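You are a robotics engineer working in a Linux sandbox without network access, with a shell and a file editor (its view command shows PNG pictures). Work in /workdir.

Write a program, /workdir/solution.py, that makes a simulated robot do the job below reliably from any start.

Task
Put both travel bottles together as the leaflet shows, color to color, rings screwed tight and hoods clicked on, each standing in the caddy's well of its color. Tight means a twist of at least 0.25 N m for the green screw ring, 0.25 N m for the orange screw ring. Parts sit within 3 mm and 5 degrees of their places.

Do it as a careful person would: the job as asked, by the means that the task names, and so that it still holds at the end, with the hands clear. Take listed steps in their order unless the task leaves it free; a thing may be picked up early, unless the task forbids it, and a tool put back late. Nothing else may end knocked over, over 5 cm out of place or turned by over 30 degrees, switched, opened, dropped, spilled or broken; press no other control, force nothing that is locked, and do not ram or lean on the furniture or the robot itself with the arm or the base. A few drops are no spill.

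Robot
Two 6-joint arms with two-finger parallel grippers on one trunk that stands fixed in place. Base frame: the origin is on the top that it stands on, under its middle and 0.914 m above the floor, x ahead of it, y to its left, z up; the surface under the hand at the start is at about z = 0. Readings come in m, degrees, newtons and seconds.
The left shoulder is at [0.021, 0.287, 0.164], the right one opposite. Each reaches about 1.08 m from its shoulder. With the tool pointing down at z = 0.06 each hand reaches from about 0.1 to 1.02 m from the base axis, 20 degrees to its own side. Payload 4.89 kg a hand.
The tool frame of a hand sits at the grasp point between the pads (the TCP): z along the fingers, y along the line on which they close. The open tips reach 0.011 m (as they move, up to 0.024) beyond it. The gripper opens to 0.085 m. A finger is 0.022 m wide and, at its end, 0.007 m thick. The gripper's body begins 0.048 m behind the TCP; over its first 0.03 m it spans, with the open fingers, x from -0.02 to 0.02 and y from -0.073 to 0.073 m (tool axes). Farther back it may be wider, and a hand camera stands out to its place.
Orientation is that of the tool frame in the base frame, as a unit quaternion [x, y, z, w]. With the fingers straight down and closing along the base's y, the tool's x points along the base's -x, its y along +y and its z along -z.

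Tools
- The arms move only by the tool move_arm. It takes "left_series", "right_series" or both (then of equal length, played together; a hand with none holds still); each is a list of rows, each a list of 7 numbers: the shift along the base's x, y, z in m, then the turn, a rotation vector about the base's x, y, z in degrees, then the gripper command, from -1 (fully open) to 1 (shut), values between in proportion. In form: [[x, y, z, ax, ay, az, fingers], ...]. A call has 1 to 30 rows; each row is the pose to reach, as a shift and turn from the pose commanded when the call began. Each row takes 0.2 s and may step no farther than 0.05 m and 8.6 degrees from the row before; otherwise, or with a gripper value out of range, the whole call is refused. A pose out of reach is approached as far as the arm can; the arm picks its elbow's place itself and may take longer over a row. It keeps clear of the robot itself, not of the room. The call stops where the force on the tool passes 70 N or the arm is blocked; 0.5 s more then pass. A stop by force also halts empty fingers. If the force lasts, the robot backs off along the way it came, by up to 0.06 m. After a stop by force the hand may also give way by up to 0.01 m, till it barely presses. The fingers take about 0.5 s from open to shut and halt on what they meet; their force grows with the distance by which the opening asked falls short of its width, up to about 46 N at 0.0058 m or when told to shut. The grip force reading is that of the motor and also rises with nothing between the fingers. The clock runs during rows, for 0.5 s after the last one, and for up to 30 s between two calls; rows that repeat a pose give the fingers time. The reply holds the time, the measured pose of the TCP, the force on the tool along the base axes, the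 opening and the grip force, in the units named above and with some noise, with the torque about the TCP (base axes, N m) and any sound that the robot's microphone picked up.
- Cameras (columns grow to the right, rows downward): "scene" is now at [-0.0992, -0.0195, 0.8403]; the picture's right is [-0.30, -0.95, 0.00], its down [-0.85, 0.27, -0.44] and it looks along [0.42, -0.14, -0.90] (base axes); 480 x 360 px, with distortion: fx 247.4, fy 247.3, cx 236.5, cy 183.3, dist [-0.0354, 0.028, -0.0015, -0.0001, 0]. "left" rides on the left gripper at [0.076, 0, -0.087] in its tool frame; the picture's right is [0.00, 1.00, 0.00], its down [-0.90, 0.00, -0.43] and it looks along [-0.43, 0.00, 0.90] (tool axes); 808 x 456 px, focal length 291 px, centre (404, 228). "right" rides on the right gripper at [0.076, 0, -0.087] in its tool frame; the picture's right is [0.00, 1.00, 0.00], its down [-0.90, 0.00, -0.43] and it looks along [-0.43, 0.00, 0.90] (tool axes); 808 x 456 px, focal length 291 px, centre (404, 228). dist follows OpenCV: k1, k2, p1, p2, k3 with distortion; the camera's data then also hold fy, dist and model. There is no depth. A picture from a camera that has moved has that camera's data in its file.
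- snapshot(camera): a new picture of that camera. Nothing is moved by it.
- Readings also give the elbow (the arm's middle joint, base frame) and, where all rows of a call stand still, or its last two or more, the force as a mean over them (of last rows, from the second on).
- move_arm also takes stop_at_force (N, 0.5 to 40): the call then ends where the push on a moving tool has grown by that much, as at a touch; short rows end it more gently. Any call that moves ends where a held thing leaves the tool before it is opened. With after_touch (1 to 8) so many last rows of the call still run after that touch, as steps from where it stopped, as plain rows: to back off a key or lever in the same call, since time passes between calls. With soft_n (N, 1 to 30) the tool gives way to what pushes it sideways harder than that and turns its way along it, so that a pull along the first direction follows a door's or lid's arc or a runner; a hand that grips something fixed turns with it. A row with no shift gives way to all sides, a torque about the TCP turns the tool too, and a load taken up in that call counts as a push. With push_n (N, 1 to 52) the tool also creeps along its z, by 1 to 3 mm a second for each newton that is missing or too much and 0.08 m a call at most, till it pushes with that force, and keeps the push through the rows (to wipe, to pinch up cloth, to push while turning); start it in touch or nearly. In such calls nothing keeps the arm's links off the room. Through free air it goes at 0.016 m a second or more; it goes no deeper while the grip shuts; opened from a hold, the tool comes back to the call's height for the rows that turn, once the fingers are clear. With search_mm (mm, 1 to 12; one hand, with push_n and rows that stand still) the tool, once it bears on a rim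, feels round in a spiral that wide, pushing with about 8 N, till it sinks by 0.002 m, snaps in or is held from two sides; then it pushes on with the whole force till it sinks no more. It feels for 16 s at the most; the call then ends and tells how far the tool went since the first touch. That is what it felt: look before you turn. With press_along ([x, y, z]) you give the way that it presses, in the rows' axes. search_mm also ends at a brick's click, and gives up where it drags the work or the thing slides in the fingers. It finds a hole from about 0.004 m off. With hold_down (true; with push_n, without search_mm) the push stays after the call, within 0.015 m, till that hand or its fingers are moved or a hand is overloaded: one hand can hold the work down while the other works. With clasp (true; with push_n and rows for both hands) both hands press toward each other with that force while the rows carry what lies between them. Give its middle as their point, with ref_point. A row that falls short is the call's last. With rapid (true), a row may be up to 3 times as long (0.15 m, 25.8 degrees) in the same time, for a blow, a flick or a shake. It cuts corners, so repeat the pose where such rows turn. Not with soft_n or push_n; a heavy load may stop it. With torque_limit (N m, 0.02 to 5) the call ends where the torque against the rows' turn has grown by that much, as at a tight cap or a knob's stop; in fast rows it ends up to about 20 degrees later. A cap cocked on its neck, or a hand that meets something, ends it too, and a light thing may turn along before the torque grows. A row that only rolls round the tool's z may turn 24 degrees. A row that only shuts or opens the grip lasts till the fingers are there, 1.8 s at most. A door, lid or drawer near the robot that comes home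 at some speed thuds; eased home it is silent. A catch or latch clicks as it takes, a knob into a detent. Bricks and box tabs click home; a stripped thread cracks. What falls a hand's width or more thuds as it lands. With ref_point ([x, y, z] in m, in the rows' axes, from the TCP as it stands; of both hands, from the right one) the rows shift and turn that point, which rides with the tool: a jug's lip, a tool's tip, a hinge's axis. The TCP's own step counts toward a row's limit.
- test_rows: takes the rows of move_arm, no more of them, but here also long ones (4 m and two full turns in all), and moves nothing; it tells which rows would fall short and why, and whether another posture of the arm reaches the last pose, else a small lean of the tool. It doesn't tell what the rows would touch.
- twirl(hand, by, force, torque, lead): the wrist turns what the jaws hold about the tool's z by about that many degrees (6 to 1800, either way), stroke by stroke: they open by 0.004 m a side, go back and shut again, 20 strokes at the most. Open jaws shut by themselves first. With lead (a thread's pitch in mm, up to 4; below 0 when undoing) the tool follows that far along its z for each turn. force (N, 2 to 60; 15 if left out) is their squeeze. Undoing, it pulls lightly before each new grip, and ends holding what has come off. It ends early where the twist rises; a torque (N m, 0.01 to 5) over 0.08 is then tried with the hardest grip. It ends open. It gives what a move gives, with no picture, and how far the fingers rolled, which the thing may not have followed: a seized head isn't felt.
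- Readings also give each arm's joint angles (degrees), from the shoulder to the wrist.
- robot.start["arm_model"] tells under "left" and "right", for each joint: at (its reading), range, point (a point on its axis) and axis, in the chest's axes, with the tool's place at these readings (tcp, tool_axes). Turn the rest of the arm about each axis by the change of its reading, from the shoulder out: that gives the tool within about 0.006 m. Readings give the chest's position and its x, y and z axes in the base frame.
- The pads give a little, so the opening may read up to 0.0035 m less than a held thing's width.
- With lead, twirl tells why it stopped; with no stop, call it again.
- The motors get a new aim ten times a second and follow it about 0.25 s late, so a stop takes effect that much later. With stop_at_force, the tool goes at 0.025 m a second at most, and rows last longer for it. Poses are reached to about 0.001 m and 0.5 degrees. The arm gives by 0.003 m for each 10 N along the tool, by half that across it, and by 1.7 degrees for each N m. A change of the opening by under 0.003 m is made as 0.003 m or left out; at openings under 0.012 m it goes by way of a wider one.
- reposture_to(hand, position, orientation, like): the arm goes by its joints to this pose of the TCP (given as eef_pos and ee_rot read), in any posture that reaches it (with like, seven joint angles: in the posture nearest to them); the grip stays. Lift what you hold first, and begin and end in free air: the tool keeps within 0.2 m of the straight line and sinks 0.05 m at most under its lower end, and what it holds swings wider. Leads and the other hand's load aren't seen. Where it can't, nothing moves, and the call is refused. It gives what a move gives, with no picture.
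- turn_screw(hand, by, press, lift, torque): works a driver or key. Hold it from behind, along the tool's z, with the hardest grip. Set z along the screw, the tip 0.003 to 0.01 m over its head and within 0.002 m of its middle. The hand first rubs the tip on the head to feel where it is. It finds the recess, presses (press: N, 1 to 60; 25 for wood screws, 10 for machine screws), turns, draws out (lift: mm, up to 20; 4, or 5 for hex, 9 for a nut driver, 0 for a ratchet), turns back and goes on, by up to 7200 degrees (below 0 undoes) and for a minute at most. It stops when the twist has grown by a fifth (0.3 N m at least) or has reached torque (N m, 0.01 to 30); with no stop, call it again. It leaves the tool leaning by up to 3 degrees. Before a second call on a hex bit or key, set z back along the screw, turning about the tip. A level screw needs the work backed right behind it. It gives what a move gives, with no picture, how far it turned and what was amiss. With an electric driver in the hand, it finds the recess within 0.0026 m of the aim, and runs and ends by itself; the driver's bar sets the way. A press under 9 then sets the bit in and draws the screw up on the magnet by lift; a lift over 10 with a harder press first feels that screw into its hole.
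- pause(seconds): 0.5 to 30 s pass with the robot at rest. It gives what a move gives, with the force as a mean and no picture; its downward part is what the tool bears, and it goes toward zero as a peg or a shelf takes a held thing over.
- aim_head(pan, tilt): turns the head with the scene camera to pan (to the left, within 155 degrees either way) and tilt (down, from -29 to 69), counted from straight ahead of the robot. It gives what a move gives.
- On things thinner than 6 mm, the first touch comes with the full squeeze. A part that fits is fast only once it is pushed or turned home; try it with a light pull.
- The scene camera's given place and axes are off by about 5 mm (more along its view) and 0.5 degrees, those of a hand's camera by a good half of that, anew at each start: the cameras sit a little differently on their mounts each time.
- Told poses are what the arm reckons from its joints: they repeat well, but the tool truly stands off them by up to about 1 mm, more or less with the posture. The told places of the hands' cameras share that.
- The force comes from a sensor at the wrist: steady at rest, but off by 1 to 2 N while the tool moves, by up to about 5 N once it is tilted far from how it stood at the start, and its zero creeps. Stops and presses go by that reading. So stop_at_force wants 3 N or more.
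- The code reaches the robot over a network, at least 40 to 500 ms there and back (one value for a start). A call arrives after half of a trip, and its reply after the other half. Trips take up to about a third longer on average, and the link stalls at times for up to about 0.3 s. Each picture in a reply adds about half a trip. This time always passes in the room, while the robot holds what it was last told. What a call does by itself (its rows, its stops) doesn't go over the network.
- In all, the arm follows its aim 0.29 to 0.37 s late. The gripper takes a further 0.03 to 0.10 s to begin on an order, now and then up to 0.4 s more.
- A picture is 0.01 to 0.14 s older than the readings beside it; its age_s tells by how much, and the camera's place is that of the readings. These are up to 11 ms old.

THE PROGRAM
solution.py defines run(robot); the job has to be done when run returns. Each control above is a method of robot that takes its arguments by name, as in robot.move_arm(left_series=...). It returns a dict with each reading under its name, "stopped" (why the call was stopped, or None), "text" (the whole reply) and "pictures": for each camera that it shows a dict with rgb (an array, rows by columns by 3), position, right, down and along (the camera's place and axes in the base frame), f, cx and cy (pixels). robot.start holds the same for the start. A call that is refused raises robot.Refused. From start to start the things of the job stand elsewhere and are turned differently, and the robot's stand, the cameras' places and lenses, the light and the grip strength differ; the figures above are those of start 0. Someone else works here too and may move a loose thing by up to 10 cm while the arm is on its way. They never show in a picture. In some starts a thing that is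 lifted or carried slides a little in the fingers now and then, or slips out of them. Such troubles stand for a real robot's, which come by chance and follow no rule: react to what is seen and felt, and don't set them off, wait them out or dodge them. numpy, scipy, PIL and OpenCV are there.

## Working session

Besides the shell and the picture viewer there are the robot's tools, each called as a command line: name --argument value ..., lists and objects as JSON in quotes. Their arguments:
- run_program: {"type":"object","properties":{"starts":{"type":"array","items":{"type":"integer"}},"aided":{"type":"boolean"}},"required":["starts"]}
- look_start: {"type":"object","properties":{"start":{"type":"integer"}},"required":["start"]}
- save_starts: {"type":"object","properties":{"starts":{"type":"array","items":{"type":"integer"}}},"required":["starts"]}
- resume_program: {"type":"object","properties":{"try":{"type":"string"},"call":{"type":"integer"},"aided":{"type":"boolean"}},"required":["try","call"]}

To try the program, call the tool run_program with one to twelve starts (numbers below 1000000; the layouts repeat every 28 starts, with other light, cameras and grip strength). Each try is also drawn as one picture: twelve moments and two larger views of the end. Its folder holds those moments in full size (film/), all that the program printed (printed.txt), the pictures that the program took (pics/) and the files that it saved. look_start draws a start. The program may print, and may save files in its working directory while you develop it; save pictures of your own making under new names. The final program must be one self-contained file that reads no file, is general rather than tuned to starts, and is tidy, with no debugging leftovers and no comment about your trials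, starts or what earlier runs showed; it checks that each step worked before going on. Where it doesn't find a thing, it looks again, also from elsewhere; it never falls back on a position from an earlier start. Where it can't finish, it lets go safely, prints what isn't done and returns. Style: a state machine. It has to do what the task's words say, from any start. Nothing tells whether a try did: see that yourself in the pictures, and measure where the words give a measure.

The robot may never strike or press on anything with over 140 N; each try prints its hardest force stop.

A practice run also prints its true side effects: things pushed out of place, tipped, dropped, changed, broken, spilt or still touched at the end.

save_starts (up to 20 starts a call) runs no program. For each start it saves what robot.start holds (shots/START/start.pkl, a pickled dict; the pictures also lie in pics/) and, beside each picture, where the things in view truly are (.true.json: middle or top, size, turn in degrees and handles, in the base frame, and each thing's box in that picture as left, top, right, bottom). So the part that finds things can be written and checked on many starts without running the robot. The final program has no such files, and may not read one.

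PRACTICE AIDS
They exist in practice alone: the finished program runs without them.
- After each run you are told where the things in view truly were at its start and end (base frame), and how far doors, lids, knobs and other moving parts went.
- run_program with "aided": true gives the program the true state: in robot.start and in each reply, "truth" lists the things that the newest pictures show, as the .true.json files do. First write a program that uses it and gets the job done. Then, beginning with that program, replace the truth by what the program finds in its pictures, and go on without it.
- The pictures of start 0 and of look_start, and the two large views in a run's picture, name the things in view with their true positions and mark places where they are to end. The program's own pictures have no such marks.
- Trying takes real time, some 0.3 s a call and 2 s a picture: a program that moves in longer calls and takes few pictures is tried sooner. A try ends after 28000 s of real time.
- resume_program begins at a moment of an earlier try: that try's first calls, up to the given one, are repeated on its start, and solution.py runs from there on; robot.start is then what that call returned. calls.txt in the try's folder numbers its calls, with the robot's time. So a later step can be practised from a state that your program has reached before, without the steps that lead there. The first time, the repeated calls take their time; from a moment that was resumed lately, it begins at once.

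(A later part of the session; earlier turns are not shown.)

run_program --starts '[1,2,8,13,14,15,16,17,18,19,21,25]' --aided true

```text
start 1: the program did not end by itself; ended at 77 s after 47 calls; force stops 0; side effects: travel orange is still touched; picture: runs/024_start1/film.png
truly, at the start (base frame, m): bottle caddy middle [0.422, 0.147, 0.019], turned -142.0 degrees; green travel bottle middle [0.17, 0.049, 0.053], turned -76.0 degrees; bottle vent middle [0.249, 0.137, 0.036], turned 90.0 degrees; bottle teat middle [0.165, 0.156, 0.02], turned 87.0 degrees; orange travel bottle middle [0.22, 0.343, 0.053], turned 115.0 degrees; bottle vent middle [0.264, -0.069, 0.036], turned 72.0 degrees; bottle teat middle [0.206, 0.221, 0.02], turned 13.0 degrees; green screw ring middle [0.183, -0.117, 0.01], turned -86.0 degrees; green bottle hood middle [0.037, -0.164, 0.028], turned -104.0 degrees; orange bottle hood middle [0.37, -0.278, 0.028], turned 5.0 degrees; label printer plug middle [0.63, 0.04, 0.068], turned 90.0 degrees; bottle leaflet middle [0.429, 0.525, 0.133], turned -90.0 degrees; stretch wrap roll middle [0.7, -0.15, 0.075], turned 90.0 degrees; scanner cradle plug middle [0.63, 0.28, 0.068], turned 90.0 degrees; label roll cover middle [0.828, 0.02, 0.111], turned to -0.0 degrees (shut 0.0, open 100.0); drying stand middle [0.38, -0.075, 0.034], turned -90.0 degrees
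truly, at the end (base frame, m): bottle caddy middle [0.422, 0.147, 0.019], turned -142.0 degrees; green travel bottle middle [0.17, 0.049, 0.053], turned -76.0 degrees; bottle vent middle [0.249, 0.137, 0.036], turned 90.0 degrees; bottle teat middle [0.165, 0.156, 0.02], turned 87.0 degrees; orange travel bottle middle [0.237, 0.357, 0.058], turned 116.0 degrees; bottle vent middle [0.264, -0.069, 0.036], turned 72.0 degrees; bottle teat middle [0.206, 0.221, 0.02], turned 13.0 degrees; green screw ring middle [0.183, -0.117, 0.01], turned -86.0 degrees; green bottle hood middle [0.037, -0.164, 0.028], turned -104.0 degrees; orange screw ring middle [0.261, 0.551, 0.01], turned -101.0 degrees; orange bottle hood middle [0.37, -0.278, 0.028], turned 5.0 degrees; pothos cutting middle [0.446, -0.586, 0.115], turned 90.0 degrees; bottle leaflet middle [0.429, 0.525, 0.133], turned -90.0 degrees; glass plant bowl middle [0.445, -0.6, 0.063], turned 90.0 degrees; sealed water bottle middle [0.6, 0.74, 0.101], turned 90.0 degrees
truly, parts that move: label roll cover turns from 0 (shut) to 100 (open) degrees: -0 at the start, -0 to -0 on the way, -0 at the end; label text dial turns from -60 (shut) to 60 (open) degrees: -60 at the start, -60 to -60 on the way, -60 at the end

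start 2: the program ran to its end; ended at 522 s after 197 calls; force stops 0; side effects: none; picture: runs/024_start2/film.png
truly, at the start (base frame, m): bottle caddy middle [0.498, -0.031, 0.019], turned -166.0 degrees; green travel bottle middle [0.514, -0.398, 0.053], turned 158.0 degrees; bottle vent middle [0.14, -0.242, 0.036], turned -93.0 degrees; bottle teat middle [0.276, -0.001, 0.02], turned 79.0 degrees; orange travel bottle middle [0.253, 0.089, 0.053], turned 48.0 degrees; bottle vent middle [0.315, -0.215, 0.036], turned -76.0 degrees; bottle teat middle [0.23, 0.182, 0.02], turned 151.0 degrees; green screw ring middle [0.229, -0.24, 0.01], turned 158.0 degrees; green bottle hood middle [0.29, -0.117, 0.028], turned 131.0 degrees; orange screw ring middle [0.247, 0.274, 0.01], turned 107.0 degrees; orange bottle hood middle [0.353, -0.456, 0.028], turned 88.0 degrees; scanner cradle plug middle [0.68, 0.08, 0.068], turned 90.0 degrees; scanner cradle cord middle [0.738, 0.073, 0.011]; card terminal plug middle [0.68, 0.3, 0.068], turned 90.0 degrees; stretch wrap roll middle [0.75, -0.35, 0.075], turned 90.0 degrees; label printer plug middle [0.68, -0.16, 0.068], turned 90.0 degrees
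truly, at the end (base frame, m): bottle caddy middle [0.498, -0.031, 0.019], turned -166.0 degrees; green travel bottle middle [0.262, -0.366, 0.053], turned 163.0 degrees; bottle vent middle [0.14, -0.242, 0.036], turned -93.0 degrees; bottle teat middle [0.276, -0.001, 0.02], turned 79.0 degrees; orange travel bottle middle [0.451, -0.044, 0.059], turned 18.0 degrees; bottle vent middle [0.315, -0.215, 0.036], turned -76.0 degrees; bottle teat middle [0.23, 0.182, 0.02], turned 151.0 degrees; green screw ring middle [0.229, -0.24, 0.01], turned 158.0 degrees; green bottle hood middle [0.29, -0.117, 0.028], turned 131.0 degrees; orange screw ring middle [0.247, 0.274, 0.01], turned 107.0 degrees; orange bottle hood middle [0.353, -0.456, 0.028], turned 88.0 degrees; bottle leaflet middle [0.412, 0.346, 0.133], turned -91.0 degrees; sealed water bottle middle [0.65, 0.54, 0.101], turned 90.0 degrees; drying stand middle [0.43, -0.275, 0.034], turned -90.0 degrees; card terminal plug middle [0.68, 0.3, 0.068], turned 90.0 degrees; pothos cutting middle [0.496, -0.786, 0.115], turned 90.0 degrees
truly, parts that move: label roll cover turns from 0 (shut) to 100 (open) degrees: -0 at the start, -0 to -0 on the way, -0 at the end; scan button slides from 0 (shut) to 2 (open) mm: -0 at the start, -0 to -0 on the way, -0 at the end; serving drawer slides from 0 (shut) to 430 (open) mm: 0 at the start, 0 to 0 on the way, 0 at the end
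Not done for the green bottle: put in the bottle, put in the vent, put in the teat, put in the ring, put in the hood.
Not done for the orange bottle: put in the vent, put in the teat, put in the ring, put in the hood.

start 8: the program ran to its end; ended at 865 s after 389 calls; force stops 0; side effects: none; picture: runs/024_start8/film.png
truly, at the start (base frame, m): bottle caddy middle [0.329, -0.112, 0.019], turned 89.0 degrees; green travel bottle middle [0.245, -0.513, 0.053], turned -140.0 degrees; bottle vent middle [0.349, -0.452, 0.036], turned 170.0 degrees; bottle teat middle [0.331, -0.549, 0.02], turned -138.0 degrees; orange travel bottle middle [0.102, 0.094, 0.053], turned 146.0 degrees; bottle vent middle [0.423, -0.156, 0.036], turned -178.0 degrees; bottle teat middle [0.176, 0.279, 0.02], turned -154.0 degrees; green screw ring middle [0.192, -0.146, 0.01], turned -69.0 degrees; green bottle hood middle [0.519, -0.275, 0.028], turned -18.0 degrees; orange screw ring middle [0.204, 0.018, 0.01], turned 126.0 degrees; orange bottle hood middle [0.247, -0.308, 0.028], turned -72.0 degrees; pothos cutting middle [0.496, -0.836, 0.115], turned 90.0 degrees; paper plate middle [0.31, -0.875, 0.01], turned 90.0 degrees; glass plant bowl middle [0.495, -0.85, 0.063], turned 90.0 degrees; chocolate cookie middle [0.318, -0.882, 0.011], turned 90.0 degrees; bottle leaflet middle [0.403, 0.221, 0.133], turned -84.0 degrees
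truly, at the end (base frame, m): bottle caddy middle [0.331, -0.114, 0.019], turned 89.0 degrees; green travel bottle middle [0.331, -0.163, 0.059], turned -81.0 degrees; bottle vent middle [0.333, -0.065, 0.089], turned -132.0 degrees; orange travel bottle middle [0.333, -0.064, 0.059], turned 105.0 degrees; green screw ring middle [0.331, -0.163, 0.108], turned 71.0 degrees; green bottle hood middle [0.331, -0.163, 0.131], turned 30.0 degrees; orange screw ring middle [0.333, -0.064, 0.108], turned -94.0 degrees; orange bottle hood middle [0.333, -0.064, 0.131], turned -52.0 degrees; sealed water bottle middle [0.65, 0.49, 0.101], turned 90.0 degrees; drying stand middle [0.43, -0.325, 0.034], turned -90.0 degrees; bottle leaflet middle [0.403, 0.221, 0.133], turned -84.0 degrees; stretch wrap roll middle [0.75, -0.4, 0.075], turned 90.0 degrees
truly, parts that move: label roll cover turns from 0 (shut) to 100 (open) degrees: -0 at the start, -0 to -0 on the way, -0 at the end; scan button slides from 0 (shut) to 2 (open) mm: -0 at the start, -0 to -0 on the way, -0 at the end; wrap top drawer slides from 0 (shut) to 430 (open) mm: 0 at the start, 0 to 0 on the way, 0 at the end; serving drawer slides from 0 (shut) to 430 (open) mm: 0 at the start, 0 to 0 on the way, 0 at the end; wrap second drawer slides from 0 (shut) to 430 (open) mm: 0 at the start, 0 to 0 on the way, 0 at the end
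Setback: the orange bottle does not sit in its place.
Both bottles are put together and stand in their wells.

start 13: the program did not end by itself; ended at 79 s after 51 calls; force stops 0; side effects: none; picture: runs/024_start13/film.png
truly, at the start (base frame, m): bottle caddy middle [0.418, 0.07, 0.019], turned 93.0 degrees; green travel bottle middle [0.291, 0.107, 0.053], turned -29.0 degrees; bottle vent middle [0.539, -0.044, 0.036], turned 4.0 degrees; bottle teat middle [0.351, -0.288, 0.02], turned -145.0 degrees; orange travel bottle middle [0.27, 0.236, 0.053], turned 26.0 degrees; bottle vent middle [0.304, 0.001, 0.036], turned 126.0 degrees; bottle teat middle [0.249, 0.377, 0.02], turned 28.0 degrees; green bottle hood middle [0.499, -0.262, 0.028], turned -126.0 degrees; orange screw ring middle [0.29, 0.489, 0.01], turned 99.0 degrees; orange bottle hood middle [0.206, 0.01, 0.028], turned -22.0 degrees; bottle leaflet middle [0.493, 0.427, 0.133], turned -88.0 degrees; scanner cradle cord middle [0.738, 0.223, 0.011]; drying stand middle [0.43, -0.125, 0.034], turned -90.0 degrees; stretch wrap roll middle [0.75, -0.2, 0.075], turned 90.0 degrees; card terminal cord middle [0.752, 0.522, 0.009]; barcode scanner middle [0.92, 0.21, 0.036], turned 90.0 degrees
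truly, at the end (base frame, m): bottle caddy middle [0.418, 0.07, 0.019], turned 93.0 degrees; green travel bottle middle [0.291, 0.107, 0.053], turned -29.0 degrees; bottle vent middle [0.539, -0.044, 0.036], turned 4.0 degrees; bottle teat middle [0.351, -0.288, 0.02], turned -145.0 degrees; orange travel bottle middle [0.27, 0.236, 0.053], turned 26.0 degrees; bottle vent middle [0.304, 0.001, 0.036], turned 126.0 degrees; bottle teat middle [0.249, 0.377, 0.02], turned 28.0 degrees; green screw ring middle [0.172, -0.237, 0.01], turned -147.0 degrees; green bottle hood middle [0.499, -0.262, 0.028], turned -126.0 degrees; orange screw ring middle [0.29, 0.489, 0.01], turned 99.0 degrees; orange bottle hood middle [0.206, 0.01, 0.028], turned -22.0 degrees; label printer plug middle [0.68, -0.01, 0.068], turned 90.0 degrees; label roll cover middle [0.878, -0.03, 0.111], turned to -0.0 degrees (shut 0.0, open 100.0); pothos cutting middle [0.496, -0.636, 0.115], turned 90.0 degrees; scanner cradle plug middle [0.68, 0.23, 0.068], turned 90.0 degrees; label printer cord middle [0.752, -0.018, 0.011]
truly, parts that move: label roll cover turns from 0 (shut) to 100 (open) degrees: -0 at the start, -0 to -0 on the way, -0 at the end; scan button slides from 0 (shut) to 2 (open) mm: -0 at the start, -0 to -0 on the way, -0 at the end

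start 14: the program ran to its end; ended at 915 s after 408 calls; force stops 0; side effects: none; picture: runs/024_start14/film.png
truly, at the start (base frame, m): bottle caddy middle [0.393, -0.012, 0.019], turned 19.0 degrees; green travel bottle middle [0.113, -0.166, 0.053], turned 102.0 degrees; bottle vent middle [0.374, -0.153, 0.036], turned -1.0 degrees; bottle teat middle [0.343, -0.298, 0.02], turned -17.0 degrees; orange travel bottle middle [0.167, 0.061, 0.053], turned 92.0 degrees; bottle vent middle [0.508, -0.276, 0.036], turned 49.0 degrees; bottle teat middle [0.204, 0.38, 0.02], turned 165.0 degrees; green screw ring middle [0.296, -0.172, 0.01], turned 14.0 degrees; green bottle hood middle [0.205, -0.318, 0.028], turned -167.0 degrees; orange screw ring middle [0.209, 0.269, 0.01], turned 78.0 degrees; orange bottle hood middle [0.353, -0.4, 0.028], turned 46.0 degrees; stretch wrap roll middle [0.75, -0.3, 0.075], turned 90.0 degrees; packing tape roll middle [0.78, -0.42, 0.024], turned 90.0 degrees; drying stand middle [0.43, -0.225, 0.034], turned -90.0 degrees; bottle leaflet middle [0.494, 0.309, 0.133], turned -92.0 degrees; pothos cutting middle [0.496, -0.736, 0.115], turned 90.0 degrees
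truly, at the end (base frame, m): bottle caddy middle [0.395, -0.014, 0.019], turned 19.0 degrees; green travel bottle middle [0.349, -0.031, 0.059], turned 89.0 degrees; bottle vent middle [0.444, 0.002, 0.089], turned 14.0 degrees; orange travel bottle middle [0.444, 0.002, 0.059], turned 57.0 degrees; bottle vent middle [0.349, -0.031, 0.089], turned 81.0 degrees; bottle teat middle [0.443, 0.003, 0.133], turned 130.0 degrees; green screw ring middle [0.349, -0.031, 0.108], turned -164.0 degrees; green bottle hood middle [0.349, -0.031, 0.131], turned -129.0 degrees; orange screw ring middle [0.444, 0.002, 0.108], turned -142.0 degrees; orange bottle hood middle [0.444, 0.002, 0.131], turned 106.0 degrees; bottle leaflet middle [0.494, 0.309, 0.133], turned -92.0 degrees; pothos cutting middle [0.496, -0.736, 0.115], turned 90.0 degrees; drying stand middle [0.43, -0.225, 0.034], turned -90.0 degrees; glass plant bowl middle [0.495, -0.75, 0.063], turned 90.0 degrees
truly, parts that move: scan button slides from 0 (shut) to 2 (open) mm: -0 at the start, -0 to -0 on the way, -0 at the end; label roll cover turns from 0 (shut) to 100 (open) degrees: -0 at the start, -0 to -0 on the way, -0 at the end; label text dial turns from -60 (shut) to 60 (open) degrees: -60 at the start, -60 to -60 on the way, -60 at the end
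Setback: the right hand was stopped on its way out: stopped in row 5 (right hand): the held thing left the tool; the commanded pose is now the measured one.
Setback: the orange ring is not where it was.
Setback: the green hood stopped 13 mm short of its place.
Both bottles are put together and stand in their wells.

start 15: the program ran to its end; ended at 1006 s after 422 calls; force stops 0; side effects: none; picture: runs/024_start15/film.png
truly, at the start (base frame, m): bottle caddy middle [0.336, -0.043, 0.019], turned -93.0 degrees; green travel bottle middle [0.444, 0.044, 0.053], turned 75.0 degrees; bottle teat middle [0.4, -0.341, 0.02], turned -87.0 degrees; orange travel bottle middle [0.288, 0.098, 0.053], turned -91.0 degrees; bottle vent middle [0.479, -0.088, 0.036], turned 161.0 degrees; bottle teat middle [0.265, 0.175, 0.02], turned 59.0 degrees; green screw ring middle [0.433, -0.432, 0.01], turned 66.0 degrees; green bottle hood middle [0.023, -0.267, 0.028], turned -29.0 degrees; orange screw ring middle [0.146, 0.225, 0.01], turned -2.0 degrees; orange bottle hood middle [0.131, -0.041, 0.028], turned -18.0 degrees; stretch wrap roll middle [0.75, -0.3, 0.075], turned 90.0 degrees; packing tape roll middle [0.78, -0.42, 0.024], turned 90.0 degrees; drying stand middle [0.43, -0.225, 0.034], turned -90.0 degrees; pothos cutting middle [0.496, -0.736, 0.115], turned 90.0 degrees; scanner cradle cord middle [0.738, 0.123, 0.011]; glass plant bowl middle [0.495, -0.75, 0.063], turned 90.0 degrees
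truly, at the end (base frame, m): bottle caddy middle [0.337, -0.043, 0.019], turned -93.0 degrees; green travel bottle middle [0.341, 0.007, 0.059], turned 75.0 degrees; bottle teat middle [0.334, -0.094, 0.133], turned -56.0 degrees; orange travel bottle middle [0.335, -0.094, 0.059], turned -119.0 degrees; bottle vent middle [0.34, 0.007, 0.089], turned 167.0 degrees; green screw ring middle [0.341, 0.007, 0.108], turned -72.0 degrees; green bottle hood middle [0.341, 0.007, 0.131], turned -46.0 degrees; orange screw ring middle [0.335, -0.094, 0.108], turned 174.0 degrees; orange bottle hood middle [0.335, -0.094, 0.131], turned -44.0 degrees; bottle leaflet middle [0.419, 0.374, 0.133], turned -90.0 degrees; sealed water bottle middle [0.65, 0.59, 0.101], turned 90.0 degrees; pothos cutting middle [0.496, -0.736, 0.115], turned 90.0 degrees; drying stand middle [0.43, -0.225, 0.034], turned -90.0 degrees; glass plant bowl middle [0.495, -0.75, 0.063], turned 90.0 degrees
truly, parts that move: label roll cover turns from 0 (shut) to 100 (open) degrees: -0 at the start, -0 to -0 on the way, -0 at the end; serving drawer slides from 0 (shut) to 430 (open) mm: 0 at the start, 0 to 0 on the way, 0 at the end; wrap top drawer slides from 0 (shut) to 430 (open) mm: 0 at the start, 0 to 0 on the way, 0 at the end; scan button slides from 0 (shut) to 2 (open) mm: -0 at the start, -0 to -0 on the way, -0 at the end; wrap second drawer slides from 0 (shut) to 430 (open) mm: 0 at the start, 0 to 0 on the way, 0 at the end; label text dial turns from -60 (shut) to 60 (open) degrees: -60 at the start, -60 to -60 on the way, -60 at the end
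Setback: the left hand was stopped on its way out: stopped in row 5 (left hand): the held thing left the tool; the commanded pose is now the measured one.
Setback: the orange ring is not where it was.
Both bottles are put together and stand in their wells.

start 16: the program ran to its end; ended at 1256 s after 545 calls; force stops 0; side effects: none; picture: runs/024_start16/film.png
truly, at the start (base frame, m): bottle caddy middle [0.333, 0.085, 0.019], turned -84.0 degrees; bottle vent middle [0.479, -0.279, 0.036], turned 105.0 degrees; bottle teat middle [0.229, 0.132, 0.02], turned -45.0 degrees; orange travel bottle middle [0.214, 0.335, 0.053], turned 23.0 degrees; bottle vent middle [0.491, 0.156, 0.036], turned 65.0 degrees; bottle teat middle [0.31, 0.261, 0.02], turned 129.0 degrees; green screw ring middle [0.143, -0.212, 0.01], turned -17.0 degrees; green bottle hood middle [0.313, -0.293, 0.028], turned -64.0 degrees; orange screw ring middle [0.311, 0.448, 0.01], turned 47.0 degrees; orange bottle hood middle [0.154, -0.115, 0.028], turned -132.0 degrees; scanner cradle plug middle [0.68, 0.23, 0.068], turned 90.0 degrees; drying stand middle [0.43, -0.125, 0.034], turned -90.0 degrees; stretch wrap roll middle [0.75, -0.2, 0.075], turned 90.0 degrees; label printer plug middle [0.68, -0.01, 0.068], turned 90.0 degrees; card terminal plug middle [0.68, 0.45, 0.068], turned 90.0 degrees; scanner cradle cord middle [0.738, 0.223, 0.011]
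truly, at the end (base frame, m): bottle caddy middle [0.333, 0.085, 0.019], turned -84.0 degrees; green travel bottle middle [0.327, 0.134, 0.059], turned -108.0 degrees; bottle vent middle [0.479, -0.279, 0.036], turned 105.0 degrees; bottle teat middle [0.229, 0.132, 0.02], turned -45.0 degrees; orange travel bottle middle [0.319, 0.308, 0.028], turned 115.0 degrees; bottle vent middle [0.491, 0.156, 0.036], turned 65.0 degrees; bottle teat middle [0.31, 0.261, 0.02], turned 129.0 degrees; green screw ring middle [0.143, -0.212, 0.01], turned -17.0 degrees; green bottle hood middle [0.313, -0.293, 0.028], turned -64.0 degrees; orange screw ring middle [0.311, 0.454, 0.01], turned 47.0 degrees; orange bottle hood middle [0.154, -0.115, 0.028], turned -132.0 degrees; bottle leaflet middle [0.484, 0.471, 0.133], turned -90.0 degrees; pothos cutting middle [0.496, -0.636, 0.115], turned 90.0 degrees; glass plant bowl middle [0.495, -0.65, 0.063], turned 90.0 degrees; card terminal plug middle [0.68, 0.45, 0.068], turned 90.0 degrees; sealed water bottle middle [0.65, 0.69, 0.101], turned 90.0 degrees
truly, parts that move: label roll cover turns from 0 (shut) to 100 (open) degrees: -0 at the start, -0 to -0 on the way, -0 at the end; scan button slides from 0 (shut) to 2 (open) mm: -0 at the start, -0 to -0 on the way, -0 at the end; wrap top drawer slides from 0 (shut) to 430 (open) mm: 0 at the start, 0 to 0 on the way, 0 at the end; serving drawer slides from 0 (shut) to 430 (open) mm: 0 at the start, 0 to 0 on the way, 0 at the end; label text dial turns from -60 (shut) to 60 (open) degrees: -60 at the start, -60 to -60 on the way, -60 at the end
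Setback: the green bottle is not where it was.
Setback: the green bottle is not where it was.
Setback: I find no clear grasp for a bottle.
Setback: I find no clear grasp for a bottle.
Setback: I find no clear grasp for a bottle.
Setback: I cannot find the orange ring.
Setback: I find no clear grasp for a bottle.
Setback: I find no clear grasp for a bottle.
Setback: I find no clear grasp for a bottle.
Setback: I cannot find the orange ring.
Setback: I find no clear grasp for a bottle.
Setback: I find no clear grasp for a bottle.
Setback: I find no clear grasp for a bottle.
Not done for the green bottle: put in the vent, put in the teat, put in the ring, put in the hood.
Not done for the orange bottle: put in the bottle, put in the vent, put in the teat, put in the ring, put in the hood.

start 17: the program did not end by itself; ended at 157 s after 51 calls; force stops 0; side effects: none; picture: runs/024_start17/film.png
truly, at the start (base frame, m): bottle caddy middle [0.333, 0.085, 0.019], turned -86.0 degrees; green travel bottle middle [0.316, -0.289, 0.053], turned 171.0 degrees; bottle vent middle [0.25, -0.087, 0.036], turned -156.0 degrees; bottle teat middle [0.499, 0.053, 0.02], turned -58.0 degrees; bottle vent middle [0.323, -0.125, 0.036], turned 55.0 degrees; bottle teat middle [0.327, 0.231, 0.02], turned -26.0 degrees; green screw ring middle [0.41, -0.288, 0.01], turned 76.0 degrees; green bottle hood middle [0.124, 0.066, 0.028], turned 150.0 degrees; orange screw ring middle [0.174, 0.204, 0.01], turned 164.0 degrees; orange bottle hood middle [0.148, -0.076, 0.028], turned -113.0 degrees; bottle leaflet middle [0.5, 0.44, 0.133], turned -90.0 degrees; drying stand middle [0.43, -0.125, 0.034], turned -90.0 degrees; label printer cord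 middle [0.752, -0.018, 0.011]; stretch wrap roll middle [0.75, -0.2, 0.075], turned 90.0 degrees; sealed water bottle middle [0.65, 0.69, 0.101], turned 90.0 degrees; label roll cover middle [0.878, -0.03, 0.111], turned to -0.0 degrees (shut 0.0, open 100.0)
truly, at the end (base frame, m): bottle caddy middle [0.333, 0.085, 0.019], turned -86.0 degrees; green travel bottle middle [0.316, -0.289, 0.053], turned 171.0 degrees; bottle vent middle [0.25, -0.087, 0.036], turned -156.0 degrees; bottle teat middle [0.499, 0.053, 0.02], turned -58.0 degrees; bottle vent middle [0.323, -0.125, 0.036], turned 55.0 degrees; bottle teat middle [0.327, 0.231, 0.02], turned -26.0 degrees; green screw ring middle [0.41, -0.288, 0.01], turned 76.0 degrees; green bottle hood middle [0.124, 0.066, 0.028], turned 150.0 degrees; orange screw ring middle [0.174, 0.204, 0.01], turned 164.0 degrees; orange bottle hood middle [0.148, -0.076, 0.028], turned -113.0 degrees; label printer plug middle [0.68, -0.01, 0.068], turned 90.0 degrees; label roll cover middle [0.878, -0.03, 0.111], turned to -0.0 degrees (shut 0.0, open 100.0); pothos cutting middle [0.496, -0.636, 0.115], turned 90.0 degrees; scanner cradle plug middle [0.68, 0.23, 0.068], turned 90.0 degrees; label printer cord middle [0.752, -0.018, 0.011]; scanner cradle cord middle [0.738, 0.223, 0.011]
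truly, parts that move: label roll cover turns from 0 (shut) to 100 (open) degrees: -0 at the start, -0 to -0 on the way, -0 at the end

start 18: the program ran to its end; ended at 785 s after 350 calls; force stops 0; side effects: none; picture: runs/024_start18/film.png
truly, at the start (base frame, m): bottle caddy middle [0.344, 0.014, 0.019], turned -56.0 degrees; green travel bottle middle [0.323, -0.238, 0.053], turned -14.0 degrees; bottle vent middle [0.536, -0.206, 0.036], turned -35.0 degrees; bottle teat middle [0.241, -0.264, 0.02], turned 50.0 degrees; orange travel bottle middle [0.277, 0.248, 0.053], turned 128.0 degrees; bottle vent middle [0.49, 0.039, 0.036], turned 175.0 degrees; bottle teat middle [0.257, 0.165, 0.02], turned 126.0 degrees; green screw ring middle [0.153, -0.008, 0.01], turned -67.0 degrees; green bottle hood middle [0.129, -0.287, 0.028], turned -150.0 degrees; orange screw ring middle [0.198, 0.359, 0.01], turned 8.0 degrees; orange bottle hood middle [0.096, -0.182, 0.028], turned -59.0 degrees; bottle leaflet middle [0.47, 0.358, 0.133], turned -93.0 degrees; packing tape roll middle [0.78, -0.37, 0.024], turned 90.0 degrees; stretch wrap roll middle [0.75, -0.25, 0.075], turned 90.0 degrees; scanner cradle cord middle [0.738, 0.173, 0.011]; pothos cutting middle [0.496, -0.686, 0.115], turned 90.0 degrees
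truly, at the end (base frame, m): bottle caddy middle [0.347, 0.015, 0.019], turned -57.0 degrees; green travel bottle middle [0.32, 0.058, 0.059], turned -1.0 degrees; bottle vent middle [0.376, -0.027, 0.089], turned -14.0 degrees; bottle teat middle [0.376, -0.027, 0.133], turned 64.0 degrees; orange travel bottle middle [0.375, -0.027, 0.059], turned 88.0 degrees; bottle vent middle [0.32, 0.058, 0.089], turned 176.0 degrees; bottle teat middle [0.32, 0.058, 0.133], turned 108.0 degrees; green screw ring middle [0.32, 0.058, 0.108], turned 89.0 degrees; green bottle hood middle [0.32, 0.058, 0.131], turned -151.0 degrees; orange screw ring middle [0.375, -0.027, 0.108], turned 151.0 degrees; orange bottle hood middle [0.375, -0.027, 0.131], turned -58.0 degrees; bottle leaflet middle [0.47, 0.358, 0.133], turned -93.0 degrees; pothos cutting middle [0.496, -0.686, 0.115], turned 90.0 degrees; glass plant bowl middle [0.495, -0.7, 0.063], turned 90.0 degrees
truly, parts that move: label roll cover turns from 0 (shut) to 100 (open) degrees: -0 at the start, -0 to -0 on the way, -0 at the end; scan button slides from 0 (shut) to 2 (open) mm: -0 at the start, -0 to -0 on the way, -0 at the end; wrap top drawer slides from 0 (shut) to 430 (open) mm: 0 at the start, 0 to 0 on the way, 0 at the end; serving drawer slides from 0 (shut) to 430 (open) mm: 0 at the start, 0 to 0 on the way, 0 at the end; wrap second drawer slides from 0 (shut) to 430 (open) mm: 0 at the start, 0 to 0 on the way, 0 at the end
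Setback: the orange ring stopped 10 mm short of its place.
Both bottles are put together and stand in their wells.

start 19: the program did not end by itself; ended at 112 s after 51 calls; force stops 0; side effects: none; picture: runs/024_start19/film.png
truly, at the start (base frame, m): bottle caddy middle [0.378, 0.065, 0.019], turned 46.0 degrees; green travel bottle middle [0.261, -0.099, 0.053], turned -116.0 degrees; bottle vent middle [0.12, -0.281, 0.036], turned 33.0 degrees; bottle teat middle [0.119, -0.034, 0.02], turned -29.0 degrees; orange travel bottle middle [0.281, 0.234, 0.053], turned 122.0 degrees; bottle vent middle [0.453, -0.211, 0.016], turned 11.0 degrees; bottle teat middle [0.043, 0.24, 0.02], turned 143.0 degrees; green screw ring middle [0.23, -0.204, 0.01], turned -16.0 degrees; green bottle hood middle [0.176, 0.083, 0.028], turned -156.0 degrees; orange screw ring middle [0.17, 0.263, 0.01], turned 13.0 degrees; orange bottle hood middle [0.395, -0.289, 0.028], turned 158.0 degrees; card terminal plug middle [0.68, 0.45, 0.068], turned 90.0 degrees; scanner cradle plug middle [0.68, 0.23, 0.068], turned 90.0 degrees; bottle leaflet middle [0.471, 0.472, 0.133], turned -85.0 degrees; drying stand middle [0.415, -0.128, 0.034], turned -87.0 degrees; scanner cradle cord middle [0.738, 0.223, 0.011]
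truly, at the end (base frame, m): bottle caddy middle [0.378, 0.065, 0.019], turned 46.0 degrees; green travel bottle middle [0.261, -0.099, 0.053], turned -116.0 degrees; bottle vent middle [0.12, -0.281, 0.036], turned 33.0 degrees; bottle teat middle [0.119, -0.034, 0.02], turned -29.0 degrees; orange travel bottle middle [0.281, 0.234, 0.053], turned 122.0 degrees; bottle vent middle [0.453, -0.211, 0.016], turned 11.0 degrees; bottle teat middle [0.043, 0.24, 0.02], turned 143.0 degrees; green screw ring middle [0.23, -0.204, 0.01], turned -16.0 degrees; green bottle hood middle [0.176, 0.083, 0.028], turned -156.0 degrees; orange screw ring middle [0.17, 0.263, 0.01], turned 13.0 degrees; orange bottle hood middle [0.395, -0.289, 0.028], turned 158.0 degrees; label printer plug middle [0.68, -0.01, 0.068], turned 90.0 degrees; label roll cover middle [0.878, -0.03, 0.111], turned to -0.0 degrees (shut 0.0, open 100.0); pothos cutting middle [0.496, -0.636, 0.115], turned 90.0 degrees; scanner cradle plug middle [0.68, 0.23, 0.068], turned 90.0 degrees; label printer cord middle [0.752, -0.018, 0.011]
truly, parts that move: label roll cover turns from 0 (shut) to 100 (open) degrees: -0 at the start, -0 to -0 on the way, -0 at the end

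start 21: the program ran to its end; ended at 1621 s after 666 calls; force stops 0; side effects: none; picture: runs/024_start21/film.png
truly, at the start (base frame, m): bottle caddy middle [0.231, 0.175, 0.019], turned 168.0 degrees; green travel bottle middle [0.364, -0.194, 0.053], turned -178.0 degrees; bottle vent middle [0.496, -0.016, 0.036], turned -99.0 degrees; bottle teat middle [0.423, 0.098, 0.02], turned 70.0 degrees; orange travel bottle middle [0.266, 0.552, 0.053], turned -173.0 degrees; bottle vent middle [0.31, 0.071, 0.036], turned 0.0 degrees; bottle teat middle [0.029, 0.283, 0.02], turned 153.0 degrees; green screw ring middle [0.207, 0.047, 0.01], turned -112.0 degrees; green bottle hood middle [0.099, -0.106, 0.028], turned 60.0 degrees; orange bottle hood middle [0.236, -0.166, 0.028], turned 44.0 degrees; bottle leaflet middle [0.447, 0.51, 0.133], turned -91.0 degrees; drying stand middle [0.38, -0.075, 0.034], turned -90.0 degrees; stretch wrap roll middle [0.7, -0.15, 0.075], turned 90.0 degrees; label printer cord middle [0.702, 0.032, 0.011]; label roll cover middle [0.828, 0.02, 0.111], turned to -0.0 degrees (shut 0.0, open 100.0); packing tape roll middle [0.73, -0.27, 0.024], turned 90.0 degrees
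truly, at the end (base frame, m): bottle caddy middle [0.234, 0.175, 0.019], turned 168.0 degrees; green travel bottle middle [0.283, 0.164, 0.059], turned -147.0 degrees; bottle vent middle [0.186, 0.185, 0.089], turned -112.0 degrees; orange travel bottle middle [0.186, 0.185, 0.059], turned 74.0 degrees; green bottle hood middle [0.283, 0.164, 0.131], turned 110.0 degrees; orange screw ring middle [0.186, 0.185, 0.108], turned -67.0 degrees; orange bottle hood middle [0.186, 0.185, 0.131], turned 75.0 degrees; pothos cutting middle [0.446, -0.586, 0.115], turned 90.0 degrees; bottle leaflet middle [0.447, 0.51, 0.133], turned -91.0 degrees; glass plant bowl middle [0.445, -0.6, 0.063], turned 90.0 degrees
truly, parts that move: label roll cover turns from 0 (shut) to 100 (open) degrees: -0 at the start, -0 to -0 on the way, -0 at the end; label text dial turns from -60 (shut) to 60 (open) degrees: -60 at the start, -60 to -60 on the way, -60 at the end; wrap top drawer slides from 0 (shut) to 430 (open) mm: 0 at the start, 0 to 0 on the way, 0 at the end; scan button slides from 0 (shut) to 2 (open) mm: -0 at the start, -0 to -0 on the way, -0 at the end; label printer print button slides from 0 (shut) to 2 (open) mm: -0 at the start, -0 to -0 on the way, -0 at the end; serving drawer slides from 0 (shut) to 430 (open) mm: 0 at the start, 0 to 0 on the way, 0 at the end
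Setback: the green bottle is not where it was.
Setback: the green bottle is not where it was.
Setback: the green bottle is not where it was.
Setback: the green bottle is not where it was.
Setback: the green bottle is not where it was.
Setback: the green bottle is not where it was.
Setback: the green bottle is not where it was.
Setback: the grey teat is not where it was.
Both bottles are put together and stand in their wells.

start 25: the program ran to its end; ended at 746 s after 345 calls; force stops 0; side effects: none; picture: runs/024_start25/film.png
truly, at the start (base frame, m): bottle caddy middle [0.173, 0.083, 0.019], turned -169.0 degrees; green travel bottle middle [0.397, 0.1, 0.053], turned 21.0 degrees; bottle vent middle [0.164, -0.271, 0.036], turned -42.0 degrees; bottle teat middle [0.013, 0.087, 0.02], turned -90.0 degrees; orange travel bottle middle [0.256, 0.239, 0.053], turned 136.0 degrees; bottle vent middle [0.457, -0.108, 0.036], turned 133.0 degrees; green screw ring middle [0.287, -0.032, 0.01], turned -103.0 degrees; green bottle hood middle [0.139, -0.13, 0.028], turned -85.0 degrees; orange screw ring middle [0.204, 0.548, 0.01], turned -163.0 degrees; orange bottle hood middle [0.072, -0.24, 0.028], turned -3.0 degrees; scanner cradle plug middle [0.63, 0.28, 0.068], turned 90.0 degrees; stretch wrap roll middle [0.7, -0.15, 0.075], turned 90.0 degrees; scanner cradle cord middle [0.688, 0.273, 0.011]; label printer plug middle [0.63, 0.04, 0.068], turned 90.0 degrees; packing tape roll middle [0.73, -0.27, 0.024], turned 90.0 degrees; card terminal plug middle [0.63, 0.5, 0.068], turned 90.0 degrees
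truly, at the end (base frame, m): bottle caddy middle [0.175, 0.081, 0.019], turned -169.0 degrees; green travel bottle middle [0.225, 0.09, 0.059], turned 21.0 degrees; bottle vent middle [0.125, 0.072, 0.089], turned -12.0 degrees; bottle teat middle [0.224, 0.09, 0.133], turned -73.0 degrees; orange travel bottle middle [0.126, 0.072, 0.059], turned 76.0 degrees; bottle vent middle [0.224, 0.09, 0.089], turned 154.0 degrees; bottle teat middle [0.126, 0.072, 0.133], turned -82.0 degrees; green screw ring middle [0.225, 0.09, 0.108], turned 69.0 degrees; green bottle hood middle [0.225, 0.09, 0.131], turned -69.0 degrees; orange screw ring middle [0.126, 0.072, 0.108], turned -136.0 degrees; orange bottle hood middle [0.126, 0.072, 0.131], turned 51.0 degrees; pothos cutting middle [0.446, -0.586, 0.115], turned 90.0 degrees; bottle leaflet middle [0.412, 0.484, 0.133], turned -90.0 degrees; glass plant bowl middle [0.445, -0.6, 0.063], turned 90.0 degrees; sealed water bottle middle [0.6, 0.74, 0.101], turned 90.0 degrees
truly, parts that move: label roll cover turns from 0 (shut) to 100 (open) degrees: -0 at the start, -0 to -0 on the way, -0 at the end; scan button slides from 0 (shut) to 2 (open) mm: -0 at the start, -0 to -0 on the way, -0 at the end; label text dial turns from -60 (shut) to 60 (open) degrees: -60 at the start, -60 to -60 on the way, -60 at the end; serving drawer slides from 0 (shut) to 430 (open) mm: 0 at the start, 0 to 0 on the way, 0 at the end; wrap top drawer slides from 0 (shut) to 430 (open) mm: 0 at the start, 0 to 0 on the way, 0 at the end; wrap second drawer slides from 0 (shut) to 430 (open) mm: 0 at the start, 0 to 0 on the way, 0 at the end
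Both bottles are put together and stand in their wells.
```

```bash
cd /workdir; for s in 1 13 17 19; do echo == $s; cat runs/024_start$s/printed.txt | tail -5; tail -6 runs/024_start$s/log.txt; tail -3 runs/024_start$s/calls.txt; done; free -m; nproc; cat /sys/fs/cgroup/memory.max /sys/fs/cgroup/memory.peak /sys/fs/cgroup/memory.events 2>/dev/null; df -h /workdir | tail -1
```

```text
== 1
   #38 t59 r n11 [355.0 259.7 6.1]  -> 678.3 -316.5 371.7 F -0.1 -0.1 -0.5 Tz 0.01 w 85.2 g 0 q6 -148
   #40 t62 r n6 [12.9 251.8 -11.6]  -> 691.3 -65.4 361.0 F -0.6 -0.8 0.1 Tz 0.04 w 85.2 g 0 q6 -155
   #42 t68 r n22 [-208.1 -384.1 22.2]  -> 483.3 -449.4 383.1 F -0.7 -0.2 0.2 Tz -0.02 w 85.2 g 0 q6 -23
   #43 t70 r n2 [-21.6 -13.3 6.0]  -> 461.2 -462.4 389.1 F -0.9 0.0 0.7 Tz -0.03 w 85.2 g 0 q6 -14
   #44 t72 l n5 [19.8 197.4 -14.4]  -> 482.1 659.5 374.5 F -0.5 1.0 -0.4 Tz 0.10 w 85.2 g 0 q6 -28
   #46 t76 l n11 [-158.6 -83.3 -8.2]  -> 322.9 577.3 366.2 F 0.3 -0.3 0.1 Tz 0.01 w 85.2 g 0 q6 -123
45 72.4 s snapshot
46 76.3 s move_arm
47 76.5 s snapshot
== 13
   #42 t65 r n22 [-208.0 -384.3 22.2]  -> 483.0 -449.1 383.1 F 0.5 -0.5 0.9 Tz -0.08 w 85.2 g 0 q6 -23
   #43 t67 r n2 [-21.5 -13.4 6.0]  -> 461.8 -462.5 389.0 F 0.7 -0.7 1.0 Tz -0.12 w 85.2 g 0 q6 -14
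   #44 t68 l n5 [19.8 197.5 -14.5]  -> 481.4 660.5 374.7 F -0.9 -2.8 0.7 Tz -0.24 w 85.2 g 0 q6 -28
   #46 t72 l n11 [-158.4 -83.6 -8.3]  -> 323.3 576.4 365.3 F 0.4 -0.3 0.0 Tz 0.02 w 85.2 g 0 q6 -123
   #48 t75 l n11 [355.1 -259.8 6.5]  -> 678.4 316.1 372.5 F -0.1 0.2 -0.4 Tz -0.01 w 85.2 g 0 q6 -148
   #50 t78 l n6 [12.9 -251.7 -11.8]  -> 690.9 65.6 360.8 F 0.6 0.3 -0.4 Tz 0.00 w 85.2 g 0 q6 -155
49 75.1 s snapshot
50 77.8 s move_arm
51 78.4 s snapshot
== 17
   #42 t110 r n22 [-207.9 -384.1 22.2]  -> 483.6 -449.1 383.1 F -0.6 0.2 -0.4 Tz 0.05 w 85.3 g 0 q6 -23
   #43 t112 r n2 [-21.6 -13.4 5.9]  -> 461.7 -461.6 389.0 F -0.7 0.0 -1.3 Tz 0.03 w 85.3 g 0 q6 -14
   #44 t114 l n5 [19.9 197.4 -14.4]  -> 481.4 660.4 374.4 F 0.4 0.7 -2.1 Tz 0.08 w 85.3 g 0 q6 -28
   #46 t118 l n11 [-158.4 -83.5 -8.2]  -> 323.6 576.3 365.9 F 0.1 0.0 -0.2 Tz 0.01 w 85.3 g 0 q6 -123
   #48 t152 l n11 [355.0 -259.8 6.3]  -> 678.1 316.4 372.3 F -0.3 -0.3 -0.4 Tz -0.01 w 85.3 g 0 q6 -148
   #50 t156 l n6 [13.0 -251.8 -11.7]  -> 691.3 64.8 360.9 F 0.0 0.2 0.3 Tz -0.02 w 85.3 g 0 q6 -155
49 153.1 s snapshot
50 155.8 s move_arm
51 156.3 s snapshot
== 19
   #42 t68 r n22 [-207.9 -384.3 22.3]  -> 484.1 -448.8 382.9 F 0.4 -0.5 -0.5 Tz -0.10 w 85.3 g 0 q6 -23
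   #43 t70 r n2 [-21.8 -13.4 6.0]  -> 461.4 -462.1 389.3 F 0.2 -0.3 -0.1 Tz -0.09 w 85.3 g 0 q6 -14
   #44 t71 l n5 [19.8 197.5 -14.6]  -> 481.3 660.9 374.1 F 0.5 -1.3 1.4 Tz -0.22 w 85.3 g 0 q6 -28
   #46 t74 l n11 [-158.4 -83.7 -8.1]  -> 323.4 575.8 366.0 F 0.0 -0.5 0.4 Tz 0.01 w 85.3 g 0 q6 -123
   #48 t79 l n11 [355.1 -259.6 6.3]  -> 677.2 317.2 373.2 F -0.1 -0.2 0.2 Tz 0.00 w 85.3 g 0 q6 -148
   #50 t112 l n6 [13.2 -252.0 -11.9]  -> 690.5 65.0 361.4 F 0.5 0.1 -0.6 Tz 0.01 w 85.3 g 0 q6 -155
49 109.5 s snapshot
50 112.0 s move_arm
51 112.3 s snapshot
               total        used        free      shared  buff/cache   available
Mem:            3984         339        3631          13         244        3645
Swap:              0           0           0
2
/dev/vda        252G  7.8G   74G  10% /
```

```bash
cd /workdir && dmesg 2>/dev/null | grep -i -E "oom|killed" | tail -8; for s in 2 16; do echo == $s; grep -v "^   #" runs/024_start$s/log.txt | cut -c1-170 | head -90; done
```

```text
== 2
SURVEY #0 real 0
CHOOSE #51 real 538
APPROACH #51 real 547
   orange bottle 253.3 88.7 52.5 tilt 0 right lean 0 tries 2  park -18.0 cost 0.4
   pic 25 #55
   fit  orange bottle dof 2 score 0.77 moved 0.3 -0.4 0.0 foot 0.3 -0.4 0.0 tilt 0.0 ERR 0.6 -0.8 -0.5 tilt 0 yaw 48.0
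GRASP #55 real 581
   pic 26 #58
   fit  orange bottle dof 2 score 0.89 moved 0.0 0.0 0.0 foot 0.0 0.0 0.0 tilt 0.0 ERR 0.6 -0.7 -0.5 tilt 0 yaw 48.0
   pic 27 #62
   fit  orange bottle dof 5 score 0.89 moved 1.0 -0.5 1.3 foot 1.3 0.1 1.3 tilt 0.7 ERR 0.5 -1.4 1.4 tilt 0 yaw 48.0
CARRY #62 real 597
SEAT #63 real 602
   pic 28 #64
   fit  orange bottle dof 5 score 0.86 moved 0.7 -0.7 1.2 foot 1.2 -0.3 1.2 tilt 0.8 ERR -0.4 -1.4 1.2 tilt 0 yaw 18.0
   fit  orange well dof 2 score 0.85 moved 0.0 -0.4 0.0 foot 0.0 -0.4 0.0 tilt 0.0 ERR 0.4 -1.6 0.0 tilt 0 yaw -166.0
VERIFY #69 real 619
   pic 29 #70
   fit  orange well dof 2 score 0.84 moved -0.2 -0.2 0.0 foot -0.2 -0.2 0.0 tilt 0.0 ERR 0.1 -1.9 0.0 tilt 0 yaw -166.0
   fit  orange bottle dof 2 score 0.95 moved 1.1 -0.3 0.0 foot 1.1 -0.3 0.0 tilt 0.0 ERR -0.3 -1.3 -0.5 tilt 0 yaw 18.0
   sits orange bottle True 
CHOOSE #70 real 620
APPROACH #70 real 624
   green bottle 514.9 -399.4 52.5 tilt 0 right lean 15 tries 0  park -18.0 cost 1.1
   pic 30 #74
   fit  green bottle dof 2 score 0.81 moved 0.4 2.0 0.0 foot 0.4 2.0 0.0 tilt 0.0 ERR 1.4 0.6 -0.5 tilt 0 yaw 158.0
GRASP #74 real 635
   pic 31 #77
   fit  green bottle dof 2 score 0.90 moved 0.2 -0.1 0.0 foot 0.2 -0.1 0.0 tilt 0.0 ERR 1.6 0.4 -0.5 tilt 0 yaw 158.0
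   pic 32 #81
   fit  green bottle dof 5 score 0.91 moved 0.5 -0.1 0.8 foot 0.2 -0.6 0.8 tilt 0.6 ERR 1.7 0.9 0.4 tilt 0 yaw 158.0
CARRY #81 real 651
SET_DOWN #82 real 656
CHOOSE #85 real 671
APPROACH #85 real 674
   green bottle 260.5 -360.6 52.9 tilt 0 right lean 15 tries 0  park -18.0 cost 1.0
   pic 33 #87
   fit  green bottle dof 2 score 0.70 moved -0.5 -0.0 0.0 foot -0.5 -0.0 0.0 tilt 0.0 ERR 1.0 1.4 -0.1 tilt 0 yaw 158.0
GRASP #87 real 680
   pic 34 #90
   fit  green bottle dof 2 score 0.85 moved 0.1 0.1 0.0 foot 0.1 0.1 0.0 tilt 0.0 ERR 1.1 1.6 -0.1 tilt 0 yaw 158.0
   pic 35 #94
   fit  green bottle dof 5 score 0.91 moved 0.8 0.3 0.5 foot 0.8 -0.6 0.6 tilt 0.9 ERR 0.4 1.0 1.5 tilt 0 yaw 159.0
CARRY #94 real 695
SET_DOWN #94 real 695
CHOOSE #97 real 708
APPROACH #97 real 712
   green bottle 259.4 -360.7 53.1 tilt 0 right lean 15 tries 0  park -18.0 cost 1.0
   pic 36 #98
   fit  green bottle dof 2 score 0.70 moved 0.6 -0.0 0.0 foot 0.6 -0.0 0.0 tilt 0.2 ERR 1.0 1.3 0.1 tilt 0 yaw 159.0
GRASP #98 real 716
   pic 37 #101
   fit  green bottle dof 2 score 0.86 moved 0.1 -0.2 0.0 foot 0.1 -0.2 0.0 tilt 0.2 ERR 1.1 1.1 0.1 tilt 0 yaw 159.0
   pic 38 #105
   fit  green bottle dof 5 score 0.91 moved 0.4 0.3 0.5 foot 0.5 -0.3 0.5 tilt 0.8 ERR 0.3 1.4 0.7 tilt 0 yaw 159.0
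CARRY #105 real 730
SET_DOWN #105 real 730
CHOOSE #108 real 744
APPROACH #108 real 748
   green bottle 260.0 -361.5 52.9 tilt 0 right lean 15 tries 0  park -18.0 cost 1.0
   pic 39 #109
   fit  green bottle dof 2 score 0.70 moved 0.4 0.1 0.0 foot 0.4 0.1 0.0 tilt 0.2 ERR 0.5 0.5 -0.1 tilt 0 yaw 159.0
GRASP #109 real 751
   pic 40 #112
   fit  green bottle dof 2 score 0.86 moved 0.0 0.0 0.0 foot 0.0 0.0 0.0 tilt 0.2 ERR 0.5 0.6 -0.1 tilt 0 yaw 159.0
   pic 41 #116
   fit  green bottle dof 5 score 0.91 moved 0.6 0.4 0.1 foot 0.7 -0.2 0.1 tilt 0.8 ERR 0.9 1.4 0.7 tilt 0 yaw 159.0
CARRY #116 real 768
SET_DOWN #116 real 768
CHOOSE #119 real 782
APPROACH #119 real 786
   green bottle 260.5 -361.9 53.0 tilt 0 right lean 15 tries 0  park -18.0 cost 1.0
   pic 42 #120
   fit  green bottle dof 2 score 0.70 moved 0.4 0.2 0.0 foot 0.4 0.2 0.0 tilt 0.2 ERR 0.9 1.2 0.0 tilt 0 yaw 159.0
GRASP #120 real 791
   pic 43 #123
   fit  green bottle dof 2 score 0.86 moved 0.2 0.2 0.0 foot 0.2 0.2 0.0 tilt 0.2 ERR 1.1 1.4 0.0 tilt 0 yaw 159.0
   pic 44 #127
   fit  green bottle dof 5 score 0.92 moved 0.3 0.3 0.5 foot 0.4 -0.3 0.5 tilt 0.8 ERR 0.2 1.2 1.1 tilt 0 yaw 160.0
CARRY #127 real 807
SET_DOWN #127 real 807
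CHOOSE #130 real 822
APPROACH #130 real 825
   green bottle 261.2 -362.6 53.0 tilt 0 right lean 15 tries 0  park -18.0 cost 1.0
   pic 45 #131
   fit  green bottle dof 2 score 0.70 moved 0.0 0.0 0.0 foot 0.0 0.0 0.0 tilt 0.3 ERR 0.3 0.4 0.0 tilt 0 yaw 160.0
GRASP #131 real 829
   pic 46 #134
   fit  green bottle dof 2 score 0.86 moved 0.4 0.1 0.0 foot 0.4 0.1 0.0 tilt 0.3 ERR 0.6 0.5 0.0 tilt 0 yaw 160.0
   pic 47 #138
== 16
SURVEY #0 real 0
   sits orange bottle False 
CHOOSE #51 real 548
APPROACH #51 real 550
   green bottle 329.3 -176.0 52.5 tilt 0 left lean 0 tries 2  park -18.0 cost 0.6
   pic 25 #53
   fit  green bottle dof 2 score 0.37 moved 0.2 0.0 0.0 foot 0.2 0.0 0.0 tilt 0.0 ERR -0.5 -0.9 -0.5 tilt 0 yaw -138.0
TROUBLE the green bottle is not where it was
RECOVER #53 real 577
SEARCH #53 real 577
   search green bottle  0.92 329.8 -175.8 52.5 tilt 0
   search orange bottle  0.79 319.4 307.2 27.5 tilt 90
   search orange bottle  0.83 319.2 306.9 27.5 tilt 90
   sits orange bottle False 
   search orange bottle H 0.83 319.2 306.9 27.5 tilt 90
CHOOSE #100 real 699
APPROACH #100 real 701
   green bottle 329.8 -176.0 52.5 tilt 0 left lean 0 tries 2  park -18.0 cost 0.6
   pic 46 #105
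   fit  green bottle dof 2 score 0.26 moved -0.4 -0.1 0.0 foot -0.4 -0.1 0.0 tilt 0.0 ERR -0.7 -1.0 -0.5 tilt 0 yaw -138.0
TROUBLE the green bottle is not where it was
RECOVER #105 real 725
SEARCH #105 real 725
   search green bottle  0.87 329.6 -176.1 52.5 tilt 0
   search green hood  0.92 313.6 -293.6 28.0 tilt 0
CHOOSE #146 real 830
APPROACH #146 real 832
   green bottle 329.4 -176.0 52.5 tilt 0 left lean 0 tries 2  park -18.0 cost 0.6
   pic 66 #151
   fit  green bottle dof 2 score 0.47 moved 0.3 0.1 0.0 foot 0.3 0.1 0.0 tilt 0.0 ERR -0.3 -0.9 -0.5 tilt 0 yaw -138.0
GRASP #151 real 853
   pic 67 #154
   fit  green bottle dof 2 score 0.74 moved 0.2 0.2 0.0 foot 0.2 0.2 0.0 tilt 0.0 ERR -0.2 -0.7 -0.5 tilt 0 yaw -138.0
   pic 68 #158
   fit  green bottle dof 5 score 0.75 moved -0.2 -0.3 -0.2 foot -0.2 -0.8 -0.2 tilt 0.6 ERR 0.6 -1.3 0.4 tilt 0 yaw -138.0
CARRY #158 real 868
SEAT #159 real 873
   pic 69 #160
   fit  green bottle dof 5 score 0.66 moved -0.4 -0.3 -0.8 foot 0.0 -1.1 -0.8 tilt 0.9 ERR 0.3 -1.1 -0.5 tilt 0 yaw -108.0
   fit  green well dof 2 score 0.84 moved 0.2 -0.2 0.0 foot 0.2 -0.2 0.0 tilt 0.0 ERR 0.2 -1.2 0.0 tilt 0 yaw -84.0
VERIFY #165 real 891
   pic 70 #166
   fit  green well dof 2 score 0.88 moved 1.1 -2.2 0.0 foot 1.1 -2.2 0.0 tilt 0.0 ERR 1.4 -3.4 0.0 tilt 0 yaw -84.0
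   fit  green bottle dof 2 score 0.84 moved -2.1 2.0 0.0 foot -2.1 2.0 0.0 tilt 0.0 ERR 0.0 -0.7 -0.5 tilt 0 yaw -108.0
   sits green bottle True 
CHOOSE #166 real 892
TROUBLE I find no clear grasp for a bottle
RECOVER #166 real 897
SEARCH #166 real 897
CHOOSE #187 real 946
TROUBLE I find no clear grasp for a bottle
RECOVER #187 real 950
SEARCH #187 real 950
CHOOSE #227 real 1054
TROUBLE I find no clear grasp for a bottle
RECOVER #227 real 1058
SEARCH #227 real 1058
   search orange ring  0.00 
   search orange ring  0.45 310.8 444.8 9.5 tilt 0
   search orange ring H 0.58 310.5 453.5 9.7 tilt 1
TROUBLE I cannot find the orange ring
RECOVER #267 real 1161
SEARCH #267 real 1161
   search orange ring  0.47 311.9 451.0 9.5 tilt 180
   search orange ring  0.66 310.4 453.4 9.5 tilt 0
   search orange ring H 0.66 310.4 453.4 9.5 tilt 0
CHOOSE #304 real 1254
TROUBLE I find no clear grasp for a bottle
RECOVER #304 real 1258
SEARCH #304 real 1258
CHOOSE #344 real 1362
TROUBLE I find no clear grasp for a bottle
RECOVER #344 real 1366
SEARCH #344 real 1366
CHOOSE #386 real 1480
TROUBLE I find no clear grasp for a bottle
RECOVER #386 real 1484
SEARCH #386 real 1484
   search orange ring  0.00 
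   search orange ring  0.50 428.2 302.1 26.4 tilt 104
   search orange ring H 0.54 310.7 453.2 10.4 tilt 1
TROUBLE I cannot find the orange ring
RECOVER #424 real 1577
SEARCH #424 real 1577
   search orange ring  0.61 310.2 453.6 9.5 tilt 0
   search orange ring  0.69 310.3 453.4 9.5 tilt 0
   search orange ring H 0.69 310.3 453.4 9.5 tilt 0
CHOOSE #462 real 1681
TROUBLE I find no clear grasp for a bottle
RECOVER #462 real 1685
```

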